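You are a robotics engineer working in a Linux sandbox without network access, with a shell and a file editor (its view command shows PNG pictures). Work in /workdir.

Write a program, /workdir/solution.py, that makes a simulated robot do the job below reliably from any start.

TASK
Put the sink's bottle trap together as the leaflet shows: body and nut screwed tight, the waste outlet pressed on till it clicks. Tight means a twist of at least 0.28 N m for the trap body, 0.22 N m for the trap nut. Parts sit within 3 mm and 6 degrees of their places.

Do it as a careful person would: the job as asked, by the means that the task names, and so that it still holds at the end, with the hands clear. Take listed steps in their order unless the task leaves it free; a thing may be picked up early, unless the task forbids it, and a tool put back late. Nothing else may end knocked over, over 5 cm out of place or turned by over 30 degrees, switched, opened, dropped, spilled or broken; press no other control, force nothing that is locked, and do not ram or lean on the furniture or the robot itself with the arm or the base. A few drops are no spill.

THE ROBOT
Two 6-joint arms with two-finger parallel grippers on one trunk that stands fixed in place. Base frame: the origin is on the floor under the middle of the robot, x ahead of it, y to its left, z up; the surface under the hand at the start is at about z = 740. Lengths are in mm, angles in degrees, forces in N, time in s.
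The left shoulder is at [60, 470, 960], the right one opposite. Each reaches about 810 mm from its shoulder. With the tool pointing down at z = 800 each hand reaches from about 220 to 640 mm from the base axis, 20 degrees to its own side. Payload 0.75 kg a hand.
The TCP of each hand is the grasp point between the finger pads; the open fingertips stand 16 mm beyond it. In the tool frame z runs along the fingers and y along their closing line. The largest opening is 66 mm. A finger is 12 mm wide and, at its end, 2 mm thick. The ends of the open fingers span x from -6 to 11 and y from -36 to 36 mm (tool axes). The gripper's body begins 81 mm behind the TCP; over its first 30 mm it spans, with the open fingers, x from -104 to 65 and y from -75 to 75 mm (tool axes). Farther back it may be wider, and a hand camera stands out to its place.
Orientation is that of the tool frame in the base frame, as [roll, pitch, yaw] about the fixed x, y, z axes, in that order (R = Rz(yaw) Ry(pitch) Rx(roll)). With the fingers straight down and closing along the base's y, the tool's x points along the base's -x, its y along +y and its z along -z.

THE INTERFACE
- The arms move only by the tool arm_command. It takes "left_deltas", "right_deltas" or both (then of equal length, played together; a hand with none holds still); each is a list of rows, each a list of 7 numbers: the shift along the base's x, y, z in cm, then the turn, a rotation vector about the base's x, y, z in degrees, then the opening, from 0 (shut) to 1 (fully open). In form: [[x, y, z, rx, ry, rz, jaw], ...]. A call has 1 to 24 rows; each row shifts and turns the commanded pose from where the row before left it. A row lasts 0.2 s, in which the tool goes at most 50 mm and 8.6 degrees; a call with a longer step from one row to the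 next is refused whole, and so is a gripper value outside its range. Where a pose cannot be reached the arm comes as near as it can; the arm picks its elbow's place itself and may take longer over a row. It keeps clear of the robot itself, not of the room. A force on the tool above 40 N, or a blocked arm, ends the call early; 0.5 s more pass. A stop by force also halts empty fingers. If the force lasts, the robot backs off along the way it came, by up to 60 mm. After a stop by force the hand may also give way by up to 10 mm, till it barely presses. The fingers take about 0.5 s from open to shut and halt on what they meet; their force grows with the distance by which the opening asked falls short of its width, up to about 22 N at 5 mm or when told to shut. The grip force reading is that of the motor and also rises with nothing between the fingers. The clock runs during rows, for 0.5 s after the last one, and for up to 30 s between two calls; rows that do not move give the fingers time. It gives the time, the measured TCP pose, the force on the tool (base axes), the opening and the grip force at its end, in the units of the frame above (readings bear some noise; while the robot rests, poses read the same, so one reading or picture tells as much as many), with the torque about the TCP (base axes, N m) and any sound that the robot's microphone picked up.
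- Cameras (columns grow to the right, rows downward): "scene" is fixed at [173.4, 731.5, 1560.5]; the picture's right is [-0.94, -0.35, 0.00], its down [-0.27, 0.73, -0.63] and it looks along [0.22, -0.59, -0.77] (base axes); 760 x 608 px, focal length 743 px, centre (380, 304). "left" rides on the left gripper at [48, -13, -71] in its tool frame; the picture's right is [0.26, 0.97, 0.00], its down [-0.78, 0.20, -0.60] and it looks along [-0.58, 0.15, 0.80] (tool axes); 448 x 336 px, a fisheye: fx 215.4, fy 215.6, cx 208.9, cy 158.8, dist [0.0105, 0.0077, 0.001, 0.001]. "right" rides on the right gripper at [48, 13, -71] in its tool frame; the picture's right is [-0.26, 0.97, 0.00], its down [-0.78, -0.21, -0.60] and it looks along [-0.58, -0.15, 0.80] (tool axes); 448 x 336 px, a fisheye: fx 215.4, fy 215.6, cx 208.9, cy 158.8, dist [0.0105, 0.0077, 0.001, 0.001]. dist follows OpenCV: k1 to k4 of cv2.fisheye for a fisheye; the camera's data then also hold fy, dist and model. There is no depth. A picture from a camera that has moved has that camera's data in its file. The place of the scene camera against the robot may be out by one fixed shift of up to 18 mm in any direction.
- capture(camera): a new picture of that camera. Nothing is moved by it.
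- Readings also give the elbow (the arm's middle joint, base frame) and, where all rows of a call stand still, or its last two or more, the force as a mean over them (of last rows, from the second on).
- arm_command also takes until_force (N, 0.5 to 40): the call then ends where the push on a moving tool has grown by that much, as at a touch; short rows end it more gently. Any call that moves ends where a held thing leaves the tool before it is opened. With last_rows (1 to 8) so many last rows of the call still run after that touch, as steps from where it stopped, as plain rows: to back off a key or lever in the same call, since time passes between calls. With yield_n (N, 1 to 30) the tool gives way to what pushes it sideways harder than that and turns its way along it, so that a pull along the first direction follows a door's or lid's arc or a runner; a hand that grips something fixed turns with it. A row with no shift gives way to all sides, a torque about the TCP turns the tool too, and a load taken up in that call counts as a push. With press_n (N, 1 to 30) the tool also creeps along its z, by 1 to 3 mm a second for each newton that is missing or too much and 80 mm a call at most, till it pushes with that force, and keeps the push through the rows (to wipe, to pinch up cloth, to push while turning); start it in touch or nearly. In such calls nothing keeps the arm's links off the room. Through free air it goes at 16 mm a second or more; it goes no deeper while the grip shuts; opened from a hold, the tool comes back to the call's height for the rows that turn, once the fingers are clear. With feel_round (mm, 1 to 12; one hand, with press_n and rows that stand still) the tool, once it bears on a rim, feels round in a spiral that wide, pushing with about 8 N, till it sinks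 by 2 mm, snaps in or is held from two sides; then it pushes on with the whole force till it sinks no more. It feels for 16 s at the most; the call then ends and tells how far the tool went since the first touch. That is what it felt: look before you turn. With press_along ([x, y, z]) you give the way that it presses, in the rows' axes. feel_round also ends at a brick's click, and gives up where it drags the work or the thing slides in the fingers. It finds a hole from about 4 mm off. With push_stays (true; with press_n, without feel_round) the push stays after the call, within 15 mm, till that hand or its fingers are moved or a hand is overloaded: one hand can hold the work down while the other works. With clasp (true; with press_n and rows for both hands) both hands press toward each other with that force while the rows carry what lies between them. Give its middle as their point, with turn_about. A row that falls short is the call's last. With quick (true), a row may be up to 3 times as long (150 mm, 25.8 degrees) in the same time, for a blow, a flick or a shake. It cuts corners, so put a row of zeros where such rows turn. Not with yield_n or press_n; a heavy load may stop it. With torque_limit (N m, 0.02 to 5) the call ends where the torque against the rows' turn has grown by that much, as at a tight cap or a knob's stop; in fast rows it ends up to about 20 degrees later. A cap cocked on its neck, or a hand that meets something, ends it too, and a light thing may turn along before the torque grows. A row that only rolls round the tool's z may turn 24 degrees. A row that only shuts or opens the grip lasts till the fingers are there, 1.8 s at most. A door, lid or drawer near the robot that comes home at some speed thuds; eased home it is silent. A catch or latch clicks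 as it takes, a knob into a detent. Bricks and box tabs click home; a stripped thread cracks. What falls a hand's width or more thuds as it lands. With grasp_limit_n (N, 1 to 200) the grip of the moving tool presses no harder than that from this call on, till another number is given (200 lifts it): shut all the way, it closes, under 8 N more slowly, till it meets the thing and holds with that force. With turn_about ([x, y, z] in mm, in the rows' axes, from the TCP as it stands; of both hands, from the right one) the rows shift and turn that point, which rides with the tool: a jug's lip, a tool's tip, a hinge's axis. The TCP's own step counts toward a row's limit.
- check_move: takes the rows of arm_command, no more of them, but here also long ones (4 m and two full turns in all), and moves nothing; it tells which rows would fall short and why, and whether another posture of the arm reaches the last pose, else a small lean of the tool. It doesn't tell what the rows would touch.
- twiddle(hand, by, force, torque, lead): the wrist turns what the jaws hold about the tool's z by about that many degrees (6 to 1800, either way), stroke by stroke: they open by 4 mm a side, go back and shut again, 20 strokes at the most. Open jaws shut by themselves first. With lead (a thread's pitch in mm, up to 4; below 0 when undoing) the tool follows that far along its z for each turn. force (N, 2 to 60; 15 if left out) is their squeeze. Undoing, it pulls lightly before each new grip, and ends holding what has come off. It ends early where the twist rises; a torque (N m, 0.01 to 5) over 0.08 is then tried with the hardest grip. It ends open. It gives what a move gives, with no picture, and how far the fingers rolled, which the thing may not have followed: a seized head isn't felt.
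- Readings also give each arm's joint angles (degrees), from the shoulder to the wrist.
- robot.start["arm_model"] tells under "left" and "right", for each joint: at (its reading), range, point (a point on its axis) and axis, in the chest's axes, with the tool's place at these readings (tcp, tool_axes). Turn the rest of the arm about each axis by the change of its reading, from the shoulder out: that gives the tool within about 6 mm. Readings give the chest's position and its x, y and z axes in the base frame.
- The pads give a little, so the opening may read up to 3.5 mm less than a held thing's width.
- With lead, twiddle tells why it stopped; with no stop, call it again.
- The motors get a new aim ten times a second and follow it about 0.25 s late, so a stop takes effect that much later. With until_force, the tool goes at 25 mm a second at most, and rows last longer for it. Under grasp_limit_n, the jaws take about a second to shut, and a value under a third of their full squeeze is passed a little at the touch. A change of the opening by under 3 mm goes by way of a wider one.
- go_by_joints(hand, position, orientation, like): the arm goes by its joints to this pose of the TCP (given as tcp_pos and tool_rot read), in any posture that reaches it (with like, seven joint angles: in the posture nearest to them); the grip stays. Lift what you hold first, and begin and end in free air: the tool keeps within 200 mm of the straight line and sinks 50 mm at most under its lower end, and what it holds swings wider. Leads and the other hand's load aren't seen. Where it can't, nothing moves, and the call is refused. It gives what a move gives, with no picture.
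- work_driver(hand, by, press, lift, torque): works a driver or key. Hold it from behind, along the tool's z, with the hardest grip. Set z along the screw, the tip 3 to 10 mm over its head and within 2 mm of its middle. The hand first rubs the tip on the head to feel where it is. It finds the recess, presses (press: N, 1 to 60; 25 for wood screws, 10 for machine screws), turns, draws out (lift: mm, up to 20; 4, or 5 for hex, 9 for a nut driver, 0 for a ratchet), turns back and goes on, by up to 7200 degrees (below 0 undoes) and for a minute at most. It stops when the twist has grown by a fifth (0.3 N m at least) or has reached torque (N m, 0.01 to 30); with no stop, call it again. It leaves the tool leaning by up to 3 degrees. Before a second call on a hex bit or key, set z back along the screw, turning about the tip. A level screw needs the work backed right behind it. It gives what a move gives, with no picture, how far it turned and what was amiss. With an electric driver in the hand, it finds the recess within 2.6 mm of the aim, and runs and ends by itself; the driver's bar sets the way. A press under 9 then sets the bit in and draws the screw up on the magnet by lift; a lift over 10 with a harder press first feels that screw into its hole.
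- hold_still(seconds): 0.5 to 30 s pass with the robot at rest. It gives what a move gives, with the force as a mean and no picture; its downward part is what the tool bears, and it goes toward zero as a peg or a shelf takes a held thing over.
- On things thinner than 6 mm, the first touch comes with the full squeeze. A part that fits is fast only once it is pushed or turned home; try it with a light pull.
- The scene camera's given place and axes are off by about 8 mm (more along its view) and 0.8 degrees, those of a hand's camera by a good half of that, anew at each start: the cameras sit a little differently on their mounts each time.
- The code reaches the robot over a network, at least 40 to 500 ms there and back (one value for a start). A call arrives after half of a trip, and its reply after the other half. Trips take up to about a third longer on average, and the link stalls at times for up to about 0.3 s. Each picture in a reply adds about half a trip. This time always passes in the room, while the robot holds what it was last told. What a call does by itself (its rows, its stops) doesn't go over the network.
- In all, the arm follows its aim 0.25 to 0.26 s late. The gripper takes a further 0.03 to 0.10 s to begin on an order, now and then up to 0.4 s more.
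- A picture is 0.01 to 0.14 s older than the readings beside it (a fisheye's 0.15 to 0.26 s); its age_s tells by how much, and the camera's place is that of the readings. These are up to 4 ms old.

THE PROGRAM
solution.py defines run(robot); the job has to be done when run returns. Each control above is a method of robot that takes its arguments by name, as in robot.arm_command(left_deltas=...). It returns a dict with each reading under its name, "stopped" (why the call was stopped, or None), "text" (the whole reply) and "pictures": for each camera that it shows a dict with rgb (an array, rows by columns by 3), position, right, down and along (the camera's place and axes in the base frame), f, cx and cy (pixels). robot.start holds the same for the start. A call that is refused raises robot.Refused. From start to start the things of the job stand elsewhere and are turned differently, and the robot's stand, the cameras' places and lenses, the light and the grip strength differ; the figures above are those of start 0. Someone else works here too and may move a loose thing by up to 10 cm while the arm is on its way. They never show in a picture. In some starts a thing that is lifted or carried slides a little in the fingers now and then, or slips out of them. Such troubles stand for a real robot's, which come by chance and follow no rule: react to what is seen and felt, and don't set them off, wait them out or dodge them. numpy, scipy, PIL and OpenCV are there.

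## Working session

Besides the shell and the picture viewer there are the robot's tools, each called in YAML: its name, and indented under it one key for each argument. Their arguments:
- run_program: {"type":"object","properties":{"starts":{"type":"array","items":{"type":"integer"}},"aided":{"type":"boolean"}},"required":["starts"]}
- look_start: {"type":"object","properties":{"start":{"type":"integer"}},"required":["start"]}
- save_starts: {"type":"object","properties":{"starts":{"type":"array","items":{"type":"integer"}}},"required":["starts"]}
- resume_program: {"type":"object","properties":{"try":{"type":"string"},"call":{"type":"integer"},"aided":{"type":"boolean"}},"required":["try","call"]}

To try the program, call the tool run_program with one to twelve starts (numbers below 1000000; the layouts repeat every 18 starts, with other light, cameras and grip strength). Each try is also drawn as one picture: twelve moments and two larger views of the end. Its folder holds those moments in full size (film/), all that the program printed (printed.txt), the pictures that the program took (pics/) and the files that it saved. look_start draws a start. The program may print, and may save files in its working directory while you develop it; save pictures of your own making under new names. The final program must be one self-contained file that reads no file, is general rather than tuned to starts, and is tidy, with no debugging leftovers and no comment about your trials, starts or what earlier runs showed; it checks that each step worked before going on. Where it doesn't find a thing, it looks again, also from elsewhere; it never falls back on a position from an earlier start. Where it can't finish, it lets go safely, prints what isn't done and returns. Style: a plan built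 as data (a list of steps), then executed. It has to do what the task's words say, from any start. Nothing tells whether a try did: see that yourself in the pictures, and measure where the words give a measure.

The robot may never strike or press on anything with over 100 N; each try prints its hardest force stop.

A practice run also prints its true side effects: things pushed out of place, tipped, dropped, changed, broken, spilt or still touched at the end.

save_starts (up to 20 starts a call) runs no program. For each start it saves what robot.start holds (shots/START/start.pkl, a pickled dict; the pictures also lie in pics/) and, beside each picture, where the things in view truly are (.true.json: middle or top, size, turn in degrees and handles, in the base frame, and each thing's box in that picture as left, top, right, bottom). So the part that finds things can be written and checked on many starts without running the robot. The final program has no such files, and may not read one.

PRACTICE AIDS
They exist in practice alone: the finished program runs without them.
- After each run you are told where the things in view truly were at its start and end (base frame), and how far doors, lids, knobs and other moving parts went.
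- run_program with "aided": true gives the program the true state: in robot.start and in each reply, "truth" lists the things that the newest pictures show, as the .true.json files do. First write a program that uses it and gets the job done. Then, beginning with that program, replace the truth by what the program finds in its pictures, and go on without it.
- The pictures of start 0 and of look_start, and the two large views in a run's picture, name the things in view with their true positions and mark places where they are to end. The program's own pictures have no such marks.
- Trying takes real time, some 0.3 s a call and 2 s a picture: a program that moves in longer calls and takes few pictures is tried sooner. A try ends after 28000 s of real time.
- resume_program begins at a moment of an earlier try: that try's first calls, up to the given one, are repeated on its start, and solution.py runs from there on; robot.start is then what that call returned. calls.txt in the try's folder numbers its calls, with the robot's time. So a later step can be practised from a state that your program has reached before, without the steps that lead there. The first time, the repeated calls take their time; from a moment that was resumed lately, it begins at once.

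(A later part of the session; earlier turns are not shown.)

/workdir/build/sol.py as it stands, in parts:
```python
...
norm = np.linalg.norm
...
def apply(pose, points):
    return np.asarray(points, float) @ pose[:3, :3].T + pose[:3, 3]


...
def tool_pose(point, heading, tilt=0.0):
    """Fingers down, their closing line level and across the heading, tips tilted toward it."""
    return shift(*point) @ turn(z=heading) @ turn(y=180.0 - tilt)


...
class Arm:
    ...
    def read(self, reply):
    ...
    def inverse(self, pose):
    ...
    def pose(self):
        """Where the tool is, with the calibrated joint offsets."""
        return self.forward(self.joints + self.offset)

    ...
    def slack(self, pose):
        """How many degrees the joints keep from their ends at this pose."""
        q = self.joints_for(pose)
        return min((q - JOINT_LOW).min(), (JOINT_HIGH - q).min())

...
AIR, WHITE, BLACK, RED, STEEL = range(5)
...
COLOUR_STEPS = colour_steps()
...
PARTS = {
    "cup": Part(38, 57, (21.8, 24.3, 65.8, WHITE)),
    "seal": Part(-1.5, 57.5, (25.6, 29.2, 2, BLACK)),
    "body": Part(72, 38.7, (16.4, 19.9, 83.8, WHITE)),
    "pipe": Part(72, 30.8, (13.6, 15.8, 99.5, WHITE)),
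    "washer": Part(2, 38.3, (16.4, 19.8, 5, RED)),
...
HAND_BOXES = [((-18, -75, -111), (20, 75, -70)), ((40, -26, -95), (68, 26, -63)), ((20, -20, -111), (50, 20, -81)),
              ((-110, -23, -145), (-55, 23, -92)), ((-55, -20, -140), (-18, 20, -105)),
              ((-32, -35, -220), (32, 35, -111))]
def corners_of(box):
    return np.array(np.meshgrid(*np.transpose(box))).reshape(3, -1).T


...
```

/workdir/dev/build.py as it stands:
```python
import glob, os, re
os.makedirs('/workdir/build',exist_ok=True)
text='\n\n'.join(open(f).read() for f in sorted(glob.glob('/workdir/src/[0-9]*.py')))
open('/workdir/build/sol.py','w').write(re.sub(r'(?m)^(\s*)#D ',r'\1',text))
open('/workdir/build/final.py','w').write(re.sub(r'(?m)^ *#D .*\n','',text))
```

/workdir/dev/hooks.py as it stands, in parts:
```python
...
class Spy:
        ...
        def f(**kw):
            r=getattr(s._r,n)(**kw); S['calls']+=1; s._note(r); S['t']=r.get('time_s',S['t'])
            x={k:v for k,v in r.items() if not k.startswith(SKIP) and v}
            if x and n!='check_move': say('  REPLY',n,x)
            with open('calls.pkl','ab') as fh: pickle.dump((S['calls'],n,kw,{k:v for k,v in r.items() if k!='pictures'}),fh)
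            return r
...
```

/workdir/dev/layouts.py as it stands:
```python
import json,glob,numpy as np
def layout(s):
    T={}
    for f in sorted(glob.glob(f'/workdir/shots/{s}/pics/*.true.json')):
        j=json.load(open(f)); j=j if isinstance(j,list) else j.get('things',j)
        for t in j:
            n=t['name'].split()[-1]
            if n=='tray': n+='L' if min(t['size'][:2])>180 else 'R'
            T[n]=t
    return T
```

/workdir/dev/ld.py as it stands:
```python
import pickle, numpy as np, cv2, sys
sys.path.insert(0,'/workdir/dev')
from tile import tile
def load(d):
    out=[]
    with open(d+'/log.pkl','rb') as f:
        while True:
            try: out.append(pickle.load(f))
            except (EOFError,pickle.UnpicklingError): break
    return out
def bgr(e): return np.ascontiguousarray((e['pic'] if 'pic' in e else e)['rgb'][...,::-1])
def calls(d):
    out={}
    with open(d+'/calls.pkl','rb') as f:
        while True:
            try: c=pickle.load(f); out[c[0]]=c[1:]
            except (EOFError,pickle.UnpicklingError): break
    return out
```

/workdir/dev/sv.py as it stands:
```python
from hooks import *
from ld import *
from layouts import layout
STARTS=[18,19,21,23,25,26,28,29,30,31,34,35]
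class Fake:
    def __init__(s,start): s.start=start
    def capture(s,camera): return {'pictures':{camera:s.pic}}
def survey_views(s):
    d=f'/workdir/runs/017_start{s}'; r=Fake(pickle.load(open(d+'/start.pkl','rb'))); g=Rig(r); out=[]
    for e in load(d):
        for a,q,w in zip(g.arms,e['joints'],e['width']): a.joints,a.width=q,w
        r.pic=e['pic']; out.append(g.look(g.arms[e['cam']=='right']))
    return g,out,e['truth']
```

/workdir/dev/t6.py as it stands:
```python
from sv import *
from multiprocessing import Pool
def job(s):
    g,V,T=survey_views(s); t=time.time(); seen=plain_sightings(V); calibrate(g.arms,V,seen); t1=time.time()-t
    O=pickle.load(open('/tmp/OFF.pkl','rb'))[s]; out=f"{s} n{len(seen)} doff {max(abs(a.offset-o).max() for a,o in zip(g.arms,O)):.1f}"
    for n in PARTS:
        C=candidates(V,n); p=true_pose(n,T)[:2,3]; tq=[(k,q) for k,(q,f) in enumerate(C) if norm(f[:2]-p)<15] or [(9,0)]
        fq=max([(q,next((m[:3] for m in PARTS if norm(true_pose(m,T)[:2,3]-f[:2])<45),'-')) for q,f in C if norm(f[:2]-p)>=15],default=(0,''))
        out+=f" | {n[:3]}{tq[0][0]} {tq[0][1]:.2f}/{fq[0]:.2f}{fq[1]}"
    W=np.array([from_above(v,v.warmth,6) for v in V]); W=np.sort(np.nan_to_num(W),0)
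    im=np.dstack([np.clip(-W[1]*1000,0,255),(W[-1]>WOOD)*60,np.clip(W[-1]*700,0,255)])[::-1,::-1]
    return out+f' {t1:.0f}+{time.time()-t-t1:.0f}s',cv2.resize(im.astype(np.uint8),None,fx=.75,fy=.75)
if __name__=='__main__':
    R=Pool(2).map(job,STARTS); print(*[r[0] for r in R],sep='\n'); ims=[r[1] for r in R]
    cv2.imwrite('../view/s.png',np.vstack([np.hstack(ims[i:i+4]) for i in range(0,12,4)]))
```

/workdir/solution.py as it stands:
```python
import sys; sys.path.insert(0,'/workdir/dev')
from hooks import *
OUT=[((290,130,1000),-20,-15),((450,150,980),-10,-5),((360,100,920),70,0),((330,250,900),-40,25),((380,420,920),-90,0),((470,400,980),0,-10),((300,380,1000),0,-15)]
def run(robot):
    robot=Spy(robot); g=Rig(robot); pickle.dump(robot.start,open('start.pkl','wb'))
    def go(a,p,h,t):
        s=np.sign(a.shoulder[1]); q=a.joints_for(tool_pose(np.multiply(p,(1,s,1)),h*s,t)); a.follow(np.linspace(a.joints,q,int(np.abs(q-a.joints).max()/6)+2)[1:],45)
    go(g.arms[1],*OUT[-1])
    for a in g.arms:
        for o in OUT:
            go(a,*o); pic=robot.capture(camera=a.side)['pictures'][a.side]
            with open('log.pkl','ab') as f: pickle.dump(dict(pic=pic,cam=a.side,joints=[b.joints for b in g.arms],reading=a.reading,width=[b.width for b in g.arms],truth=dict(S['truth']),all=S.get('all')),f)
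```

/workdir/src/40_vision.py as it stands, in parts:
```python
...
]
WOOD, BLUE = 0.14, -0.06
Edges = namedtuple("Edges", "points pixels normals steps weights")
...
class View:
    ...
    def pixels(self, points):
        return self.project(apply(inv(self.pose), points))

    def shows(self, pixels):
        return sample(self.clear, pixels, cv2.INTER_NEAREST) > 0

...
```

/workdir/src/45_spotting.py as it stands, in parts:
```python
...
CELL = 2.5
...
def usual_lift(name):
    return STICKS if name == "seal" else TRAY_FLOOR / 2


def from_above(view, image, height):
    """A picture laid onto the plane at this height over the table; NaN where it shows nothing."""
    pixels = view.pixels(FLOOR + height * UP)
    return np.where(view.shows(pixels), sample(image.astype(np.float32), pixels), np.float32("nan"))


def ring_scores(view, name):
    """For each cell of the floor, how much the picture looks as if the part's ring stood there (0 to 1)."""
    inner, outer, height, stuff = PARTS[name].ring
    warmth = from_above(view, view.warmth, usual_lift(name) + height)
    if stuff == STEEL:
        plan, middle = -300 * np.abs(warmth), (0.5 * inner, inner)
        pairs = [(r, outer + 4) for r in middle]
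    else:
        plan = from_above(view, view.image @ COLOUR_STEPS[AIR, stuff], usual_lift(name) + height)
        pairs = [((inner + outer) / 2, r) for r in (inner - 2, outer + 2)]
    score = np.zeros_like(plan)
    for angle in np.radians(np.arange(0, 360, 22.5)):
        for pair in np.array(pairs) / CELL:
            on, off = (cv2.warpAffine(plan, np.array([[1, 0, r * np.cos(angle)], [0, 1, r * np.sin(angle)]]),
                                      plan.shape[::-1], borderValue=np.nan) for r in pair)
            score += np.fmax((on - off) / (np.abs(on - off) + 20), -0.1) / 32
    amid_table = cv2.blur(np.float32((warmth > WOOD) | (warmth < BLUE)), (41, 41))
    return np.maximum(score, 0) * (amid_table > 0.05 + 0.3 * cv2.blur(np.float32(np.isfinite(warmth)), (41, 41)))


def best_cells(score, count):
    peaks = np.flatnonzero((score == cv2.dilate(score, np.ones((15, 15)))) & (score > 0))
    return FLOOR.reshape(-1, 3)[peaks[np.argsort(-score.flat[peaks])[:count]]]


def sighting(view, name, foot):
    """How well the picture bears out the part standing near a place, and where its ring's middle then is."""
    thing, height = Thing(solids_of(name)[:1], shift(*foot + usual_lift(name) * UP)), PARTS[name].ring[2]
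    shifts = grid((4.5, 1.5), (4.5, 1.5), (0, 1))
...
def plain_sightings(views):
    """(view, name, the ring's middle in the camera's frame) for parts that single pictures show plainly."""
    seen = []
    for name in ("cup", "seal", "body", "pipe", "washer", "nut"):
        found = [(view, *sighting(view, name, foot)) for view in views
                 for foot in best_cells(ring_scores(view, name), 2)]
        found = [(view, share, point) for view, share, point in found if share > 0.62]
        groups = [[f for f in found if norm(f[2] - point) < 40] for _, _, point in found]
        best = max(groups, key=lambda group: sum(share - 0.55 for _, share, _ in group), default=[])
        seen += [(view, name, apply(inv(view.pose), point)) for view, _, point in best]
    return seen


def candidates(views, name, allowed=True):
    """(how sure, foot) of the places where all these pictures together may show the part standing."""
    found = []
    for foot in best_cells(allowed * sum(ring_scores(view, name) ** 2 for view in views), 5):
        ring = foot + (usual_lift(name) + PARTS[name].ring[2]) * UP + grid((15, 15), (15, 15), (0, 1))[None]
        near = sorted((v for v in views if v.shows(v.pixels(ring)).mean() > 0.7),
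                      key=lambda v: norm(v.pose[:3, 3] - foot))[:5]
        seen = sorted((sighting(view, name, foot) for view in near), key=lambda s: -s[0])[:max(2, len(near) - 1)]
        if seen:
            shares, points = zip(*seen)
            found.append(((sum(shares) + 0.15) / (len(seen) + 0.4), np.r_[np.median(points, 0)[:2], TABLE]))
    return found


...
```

View /workdir/view/s.png

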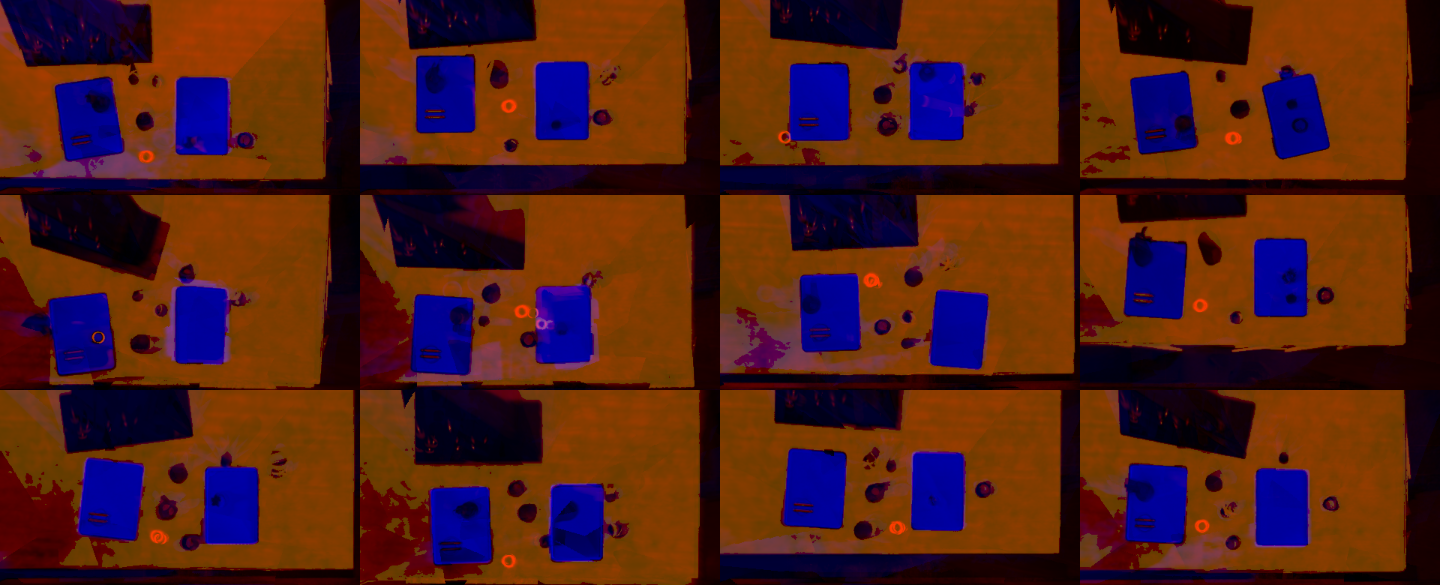

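```bash
cd /workdir/dev && cat > /tmp/cover.py <<'E'
import sys; sys.path.insert(0,'/workdir/dev')
from sv import *
g,V,T=survey_views(19); rng=np.random.default_rng(0)
for a,v,(y0,y1) in zip(g.arms,(V[1],V[8]),((-120,560),(-400,280))):
    P=np.array([(x,y,z) for x in range(210,660,30) for y in range(y0,y1,30) for z in(750,830)],float); s=np.sign(a.shoulder[1])
    v.clear=cv2.erode(v.clear,np.ones((25,25),np.uint8)); C=[];M=[]
    def vis(p,h,t):
        Q=tool_pose(p,h,t); v.pose=Q@a.mount; d=P-v.pose[:3,3]; D=norm(d,axis=1)
        return v.shows(v.pixels(P[None]))[0]*np.clip((430-D)/130,0,1)*np.clip((-d[:,2]/D-.35)/.25,0,1)
    while len(C)<5000:
        c=((rng.integers(26,54)*10,rng.integers(y0//10,y1//10)*10,rng.integers(92,103)*10),rng.integers(-12,13)*10,rng.integers(-5,3)*5); Q=tool_pose(*c); q=a.inverse(Q)
        H=np.vstack([apply(Q,corners_of(b)) for b in HAND_BOXES]+[apply(Q,[[0,40,16],[0,-40,16]])])
        if a.slack(Q)>12 and q[4]>22 and abs(q[3])<35 and (H[:,0]<480+.36*(H[:,2]-740)).all(): C.append(c); M.append(vis(*c))
    M=np.array(M); base=vis((300,380*s,1000),0,-15); f=lambda c:-np.exp(-c).mean(-1)
    for n in(6,4):
        ch=list(rng.integers(len(C),size=n))
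        for it in range(6):
            for k in range(n): ch[k]=f(base+M[ch].sum(0)-M[ch[k]]+M).argmax()
        base=base+M[ch].sum(0); print(a.side,[(*map(int,C[k][0]),int(C[k][1]),int(C[k][2])) for k in sorted(ch,key=lambda k:C[k][1])],np.percentile(base,[1,10,50]))
E
python3 /tmp/cover.py
cd /workdir && python3 - <<'E'
p='src/45_spotting.py'; s=open(p).read()
a=s.index('def ring_scores'); b=s.index('def best_cells')
s=s[:a]+'''def ring_scores(view, name):
    """For each cell of the floor, how much the picture looks as if the part's ring stood there (0 to 1)."""
    inner, outer, height, stuff = PARTS[name].ring
    if stuff == STEEL:
        tests = [(-300 * np.abs(view.warmth), inner, outer + 4, np.positive),
                 (view.image[..., 1], outer - 1.5, outer + 1.5, np.abs),
                 (view.image[..., 1], inner + 1.5, inner - 1.5, np.abs)]
    else:
        image = view.image @ COLOUR_STEPS[AIR, stuff]
        tests = [(image, (inner + outer) / 2, beside, np.positive) for beside in (inner - 2, outer + 2)]
    steps = []
    for image, *radii, sense in tests:
        plan = from_above(view, image, usual_lift(name) + height)
        for angle in np.radians(np.arange(0, 360, 22.5)):
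            on, off = (cv2.warpAffine(plan, np.c_[np.eye(2), np.array([np.cos(angle), np.sin(angle)]) * r / CELL],
                                      plan.shape[::-1], borderValue=np.nan) for r in radii)
            steps.append(np.fmax(sense(on - off) / (np.abs(on - off) + 20), -0.1))
    return np.maximum(np.mean(steps, 0), 0)


def amid_table(view):
    """The cells of the floor round which this picture shows a fair share of table or tray."""
    warmth = from_above(view, view.warmth, 0)
    ground, shown = (cv2.blur(np.float32(m), (41, 41)) for m in ((warmth > WOOD) | (warmth < BLUE), np.isfinite(warmth)))
    return ground > 0.3 * shown + 0.02


'''+s[b:]
s=s.replace("best_cells(ring_scores(view, name), 2)","best_cells(ring_scores(view, name) * amid_table(view), 2)")
s=s.replace("def candidates(views, name, allowed=True):","def candidates(views, name, allowed):")
open(p,'w').write(s)
p='src/40_vision.py'; s=open(p).read()
s=s.replace("WOOD, BLUE = 0.14, -0.06","WOOD, BLUE = 0.11, -0.07")
open(p,'w').write(s)
p='dev/t6.py'; s=open(p).read()
s=s.replace("    for n in PARTS:\n        C=candidates(V,n);","""    W=np.array([from_above(v,v.warmth,6) for v in V]); K=cv2.getStructuringElement(cv2.MORPH_ELLIPSE,(55,55))
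    ground=cv2.morphologyEx(np.uint8(((W>WOOD)|(W<BLUE)).sum(0)>.25*np.isfinite(W).sum(0)),cv2.MORPH_OPEN,np.ones((7,7))); table=cv2.morphologyEx(ground,cv2.MORPH_CLOSE,K)
    for n in PARTS:
        C=candidates(V,n,table);""").replace("(W[-1]>WOOD)*60","table*60")
open(p,'w').write(s)
E
python3 dev/build.py; rm -f view/*; cd dev; python3 t6.py | sed 's/| cup0 0.[789][^|]*//; s/| sea0 0.[789][^|]*//; s/| nut0 0.[789][^|]*//'
```

```text
left [(460, 300, 930, -60, -20), (360, 300, 940, -30, -25), (340, 60, 960, -10, -20), (420, 370, 940, 20, -25), (420, 20, 940, 80, -25), (420, -10, 950, 110, -25)] [0.  0.8 2. ]
left [(500, 470, 970, -90, -10), (430, 30, 940, -50, 5), (440, 90, 940, 90, -10), (440, 390, 940, 90, -20)] [0.7 1.6 3. ]
right [(400, 40, 950, -100, -25), (270, 70, 970, -70, -25), (380, 30, 970, -60, -25), (380, -200, 920, 10, -25), (420, -140, 920, 60, -20), (490, -240, 950, 80, -25)] [0.  0.6 1.9]
right [(460, -260, 940, -60, -20), (390, 20, 950, 40, 10), (330, 60, 920, 70, 10), (370, -270, 930, 120, -25)] [0.  0.9 2.9]
18 n24 doff 0.5 | bod0 0.69/0.51pip | pip0 0.79/0.38- | was0 0.79/0.49sea | out2 0.74/0.52cup | sie1 0.65/0.55nut 8+9s
19 n30 doff 0.2 | bod0 0.74/0.41cup | pip0 0.83/0.38- | was0 0.76/0.60sie | out1 0.75/0.49cup | sie2 0.77/0.58sea 8+10s
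21 n30 doff 0.4 | bod0 0.79/0.39- | pip0 0.86/0.41- | was0 0.79/0.43sea | out0 0.76/0.53cup | sie2 0.69/0.61nut 8+10s
23 n35 doff 0.1 | bod0 0.70/0.60cup | pip0 0.83/0.47nut | was0 0.79/0.45sea | out1 0.74/0.56cup | sie1 0.72/0.62sea 9+10s
25 n23 doff 0.9 | bod0 0.70/0.51cup | pip0 0.81/0.31- | was0 0.86/0.56sie | out0 0.72/0.52cup | sie1 0.71/0.57out 8+10s
26 n21 doff 3.8 | bod0 0.66/0.37cup | pip0 0.74/0.39nut | was0 0.68/0.45sea | out9 0.00/0.50cup | sie1 0.65/0.49nut 8+10s
28 n27 doff 0.7 | bod0 0.73/0.45pip | pip4 0.85/0.39nut | was0 0.81/0.60sie | out0 0.80/0.53cup | sie0 0.75/0.61sea 8+10s
29 n28 doff 0.2 | bod0 0.72/0.40pip | pip0 0.82/0.41nut | was0 0.75/0.58sie | out0 0.68/0.43nut | sie1 0.68/0.58sea 8+10s
30 n26 doff 0.4 | bod0 0.76/0.47pip | pip0 0.80/0.37cup | was0 0.83/0.61sie | out9 0.00/0.49cup | sie0 0.75/0.60sea 8+9s
31 n20 doff 0.6 | bod0 0.68/0.39- | pip0 0.79/0.38nut | was0 0.81/0.41out | out0 0.78/0.58cup | sie9 0.00/0.61out 6+11s
34 n31 doff 0.4 | bod0 0.80/0.42pip | pip0 0.80/0.27- | was0 0.80/0.58sie | out1 0.74/0.51cup | sie0 0.71/0.55sea 8+9s
35 n26 doff 0.4 | bod0 0.71/0.57cup | pip1 0.82/0.35nut | was0 0.77/0.65sie | out0 0.79/0.54cup | sie2 0.74/0.62sea 6+11s
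```

```bash
cd /workdir/dev && cat > /tmp/cover.py <<'E'
import sys; sys.path.insert(0,'/workdir/dev')
from sv import *
g,V,T=survey_views(19); rng=np.random.default_rng(0); VV=(V[1],V[8])
for v in VV: v.clear=cv2.erode(v.clear,np.ones((21,21),np.uint8))
P0=np.array([(x,y,z) for x in range(210,660,30) for y in range(-120,560,30) for z in(750,830)],float); PP=(P0,P0*(1,-1,1)+(0,160,0))
def vis(k,Q):
    v,a,P=VV[k],g.arms[k],PP[k]; v.pose=Q@a.mount; d=P-v.pose[:3,3]; D=norm(d,axis=1)
    return v.shows(v.pixels(P[None]))[0]*np.clip((460-D)/130,0,1)*np.clip((-d[:,2]/D-.35)/.25,0,1)
def ok(a,Q):
    q=a.inverse(Q); H=np.vstack([apply(Q,corners_of(b)) for b in HAND_BOXES]+[apply(Q,[[0,40,16],[0,-40,16]])])
    return a.slack(Q)>10 and q[4]>25 and abs(q[3])<35 and (H[:,0]<480+.36*(H[:,2]-740)).all()
C=[];M=[]
while len(C)<6000:
    x,y,z,h,t=c=(rng.integers(28,54)*10,rng.integers(0,56)*10,rng.integers(93,103)*10,rng.integers(-10,11)*10,rng.integers(-5,3)*5); Q=(tool_pose((x,y,z),h,t),tool_pose((x,160-y,z),-h,t))
    if all(map(ok,g.arms,Q)): C.append(c); M.append(np.r_[vis(0,Q[0]),vis(1,Q[1])])
M=np.array(M); base=np.r_[vis(0,tool_pose((300,380,1000),0,-15)),vis(1,tool_pose((300,-380,1000),0,-15))]; f=lambda c:-np.exp(-c).mean(-1)
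n=8; ch=list(rng.integers(len(C),size=n))
for it in range(8):
    for k in range(n): ch[k]=f(base+M[ch].sum(0)-M[ch[k]]+M).argmax()
base=base+M[ch].sum(0); print([tuple(map(int,C[k])) for k in sorted(ch,key=lambda k:C[k][3])],np.percentile(base,[1,10,50]))
for b in base.reshape(2,15,-1,2): print('\n'.join(''.join('%d'%round(x) for x in r[::-1]) for r in b.min(2)[::-2]),'\n')
E
python3 /tmp/cover.py
```

```text
[(430, 440, 960, -100, -20), (380, 150, 940, -90, 5), (490, 420, 960, -70, -20), (350, 110, 950, -50, 10), (340, 230, 950, -20, -20), (450, 260, 960, 30, -15), (310, 50, 960, 90, -25), (410, 100, 950, 100, -25)] [0.  1.1 3. ]
22111122212212221000000
22222223343332332210000
22333344545444433323110
13333334455655323443211
12334234445554333343210
12334454444554422433320
22333444543344322433321
12232223211122221123222 

12111112222111211100000
22221222343332133310000
22222223445444333322110
23322223355655323443210
23333123445554333343210
23323343444433322433320
22333334333333322443321
22222112111122221133322 
```

```bash
cd /workdir && ls runs/012_start14 | head -20 | tr '\n' ' '; cat runs/012_start14/solution.py 2>/dev/null; cut -c1-190 runs/012_start14/dbg.txt | head -50; grep -h "roll\|tight" runs/015_start14/dbg.txt | cut -c1-150 | head -14
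```

```text
calls.pkl calls.txt dbg.txt film film.png log.pkl pics printed.txt solution.py spun.pkl stroke0.pkl stroke1.pkl stroke2.pkl stroke3.pkl import sys; sys.path.insert(0,'/workdir/dev')
from exp import *
def run(robot):
    g=resume(robot,'011_start14/grip_body'); L,R=g.arms['left'],g.arms['right']; a=L; n='body'; s=a.sense
    for k in range(4):
        free=a.aim-a.joints; press(a,(10,15,15,15)[k])
        for j in range(2):
            roll(a,(160*j)*s); rep(g,a,'turn','body','cup')
        e=a.joints+a.sag; a.send([(a.aim+e)/2,e,e]); rep(g,a,'unloaded','body','cup'); g.save(f'stroke{k}')
        a.set_jaws(56); roll(a,-160*s); rep(g,a,'open','body','cup'); a.set_jaws(0)
    a.set_jaws(56); g.save('spun')
[106]   pressed [-0.2  1.3 11.1] lag [ 0.1  0.4  0.1  0.  -0.5  0.2] [308.9  84.3 873.7]
[108] turn roll 0.4 lag -0.44 z 872.2 F [0.1 0.7 7.6] Mz 0.13 w 38.8 body [321.  87.] z804 yaw 7 t0 | cup [306.  86.] z740 yaw -1 t0
[110] turn roll -159.9 lag -0.15 z 871.6 F [-1.5  2.9  6.6] Mz 0.09 w 38.8 body [297.  77.] z802 yaw -153 t1 | cup [311.  84.] z740 yaw -19 t1
[112] unloaded roll -159.7 lag 0.05 z 871.7 F [ 0.3  0.3 -1.7] Mz -0.04 w 38.8 body [297.  77.] z802 yaw -153 t1 | cup [311.  84.] z740 yaw -19 t1
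[112] SAVED stroke0
[115] open roll 159.8 lag 0.22 z 872.2 F [ 0.1  0.5 -1.6] Mz -0.09 w 55.7 body [299.  78.] z803 yaw -153 t0 | cup [311.  84.] z740 yaw -19 t0
[119]   pressed [-1.1  3.1 14.2] lag [ 0.2  1.   0.2 -0.  -0.4  0. ] [312.7  83.6 871.3]
[121] turn roll 0.6 lag -0.65 z 869.7 F [ 0.7 -0.1 11. ] Mz 0.09 w 39.0 body [321.  94.] z801 yaw 48 t0 | cup [312.  84.] z740 yaw -19 t0
[123] turn roll -159.7 lag -0.33 z 868.2 F [ 1.4  0.1 11.9] Mz 0.08 w 39.0 body [307.  69.] z800 yaw -112 t1 | cup [313.  83.] z740 yaw -22 t1
[125] unloaded roll -159.7 lag 0.26 z 868.2 F [-0.4 -0.9 -0.2] Mz -0.08 w 39.0 body [308.  70.] z800 yaw -111 t1 | cup [313.  84.] z740 yaw -22 t1
[125] SAVED stroke1
[128] open roll 159.4 lag 0.58 z 868.9 F [ 0.1 -1.3  0. ] Mz -0.05 w 56.0 body [308.  71.] z800 yaw -111 t0 | cup [314.  84.] z740 yaw -22 t0
[132]   pressed [-1.4  3.6 14.7] lag [ 0.1  0.9  0.2  0.2 -0.5  0.1] [316.4  82.6 868.2]
[134] turn roll 0.4 lag -0.42 z 867.0 F [ 1.9 -0.9 13.4] Mz 0.07 w 39.0 body [316.  96.] z799 yaw 90 t1 | cup [316.  83.] z740 yaw -25 t1
[136] turn roll -159.3 lag -0.74 z 865.4 F [-0.8  1.9  9.4] Mz 0.11 w 39.0 body [321.  69.] z797 yaw -70 t1 | cup [316.  83.] z740 yaw -27 t1
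[138] unloaded roll -159.2 lag 0.17 z 865.4 F [ 0.2  0.4 -0.3] Mz -0.03 w 39.1 body [321.  69.] z797 yaw -70 t1 | cup [316.  83.] z740 yaw -26 t1
[138] SAVED stroke2
[141] open roll 159.6 lag 0.42 z 866.1 F [-0.3  0.4 -0.7] Mz -0.07 w 56.3 body [322.  70.] z797 yaw -70 t0 | cup [317.  83.] z740 yaw -26 t0
[145]   pressed [-1.8  3.6 15.6] lag [-0.1  1.   0.2 -0.  -0.7  0.1] [319.3  80.4 865.9]
[147] turn roll 0.8 lag -0.80 z 864.9 F [-0.3  1.3 11.9] Mz 0.15 w 39.0 body [312.  91.] z796 yaw 131 t1 | cup [321.  81.] z740 yaw -36 t1
[149] turn roll -159.3 lag -0.71 z 863.9 F [ 0.4 -0.1 12.2] Mz 0.18 w 39.0 body [333.  74.] z796 yaw -28 t0 | cup [320.  81.] z740 yaw -163 t0
[151] unloaded roll -159.5 lag 0.41 z 864.0 F [-1.3  1.6  0.3] Mz -0.08 w 39.0 body [332.  75.] z796 yaw -28 t0 | cup [319.  82.] z740 yaw -163 t0
[151] SAVED stroke3
[154] open roll 159.6 lag 0.39 z 864.4 F [ 0.6 -1.1 -0.3] Mz -0.06 w 56.1 body [332.  75.] z796 yaw -28 t0 | cup [319.  82.] z740 yaw -163 t0
[156] SAVED spun
[163] x roll 60.1 lag -0.12 z 872.7 F [ 1.6 -1.9 -0.3] Mz -0.01 w 38.3 body [316.  90.] z796 yaw 132 t0 | cup [326.  79.] z740 yaw -2 t0
[176] held roll 60.1 lag -0.16 z 902.4 F [ 0.7 -0.6 -0.8] Mz 0.04 w 38.3 body [316.  90.] z826 yaw 132 t0 | cup [326.  79.] z770 yaw -2 t0
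[177]    roll 58.1 lag -1.14 Mz 0.37 holder [-0.5 -0.2  0. ] [-0.09, -0.06, -0.26] 56.7 38.4
[178]    roll 55.5 lag -1.52 Mz 0.43 holder [-0.6 -0.7  0.3] [-0.17, -0.06, -0.33] 56.7 38.4
[179]    roll 52.4 lag -1.39 Mz 0.44 holder [ 0.1 -0.8 -1.2] [-0.17, 0.0, -0.39] 56.7 38.4
[180] turn roll 52.4 lag -1.39 z 903.4 F [ 1.  -1.  -0.9] Mz 0.44 w 38.4 body [319.  89.] z827 yaw 130 t0 | body [319.  89.] z827 yaw 130 t0 | cup [32
[181]    roll 49.4 lag -1.43 Mz 0.42 holder [-0.3 -1.  -0.9] [-0.15, -0.01, -0.39] 56.7 38.4
[182]    roll 46.7 lag -1.74 Mz 0.50 holder [0.1 0.4 0.1] [-0.14, -0.03, -0.41] 56.7 38.5
[184] tight roll 46.7 lag 0.25 z 904.0 F [ 0.   0.4 -0.3] Mz -0.11 w 38.5 body [320.  89.] z827 yaw 129 t0 | body [320.  89.] z827 yaw 129 t0 | cup [3
[194] down roll 61.1 lag -0.17 z 899.2 F [-0.8 -0.2 -2.2] Mz 0.04 w 54.5 body [315.  90.] z796 yaw 144 t0 | cup [326.  81.] z740 yaw 12 t0
[195] SAVED tight_body
```

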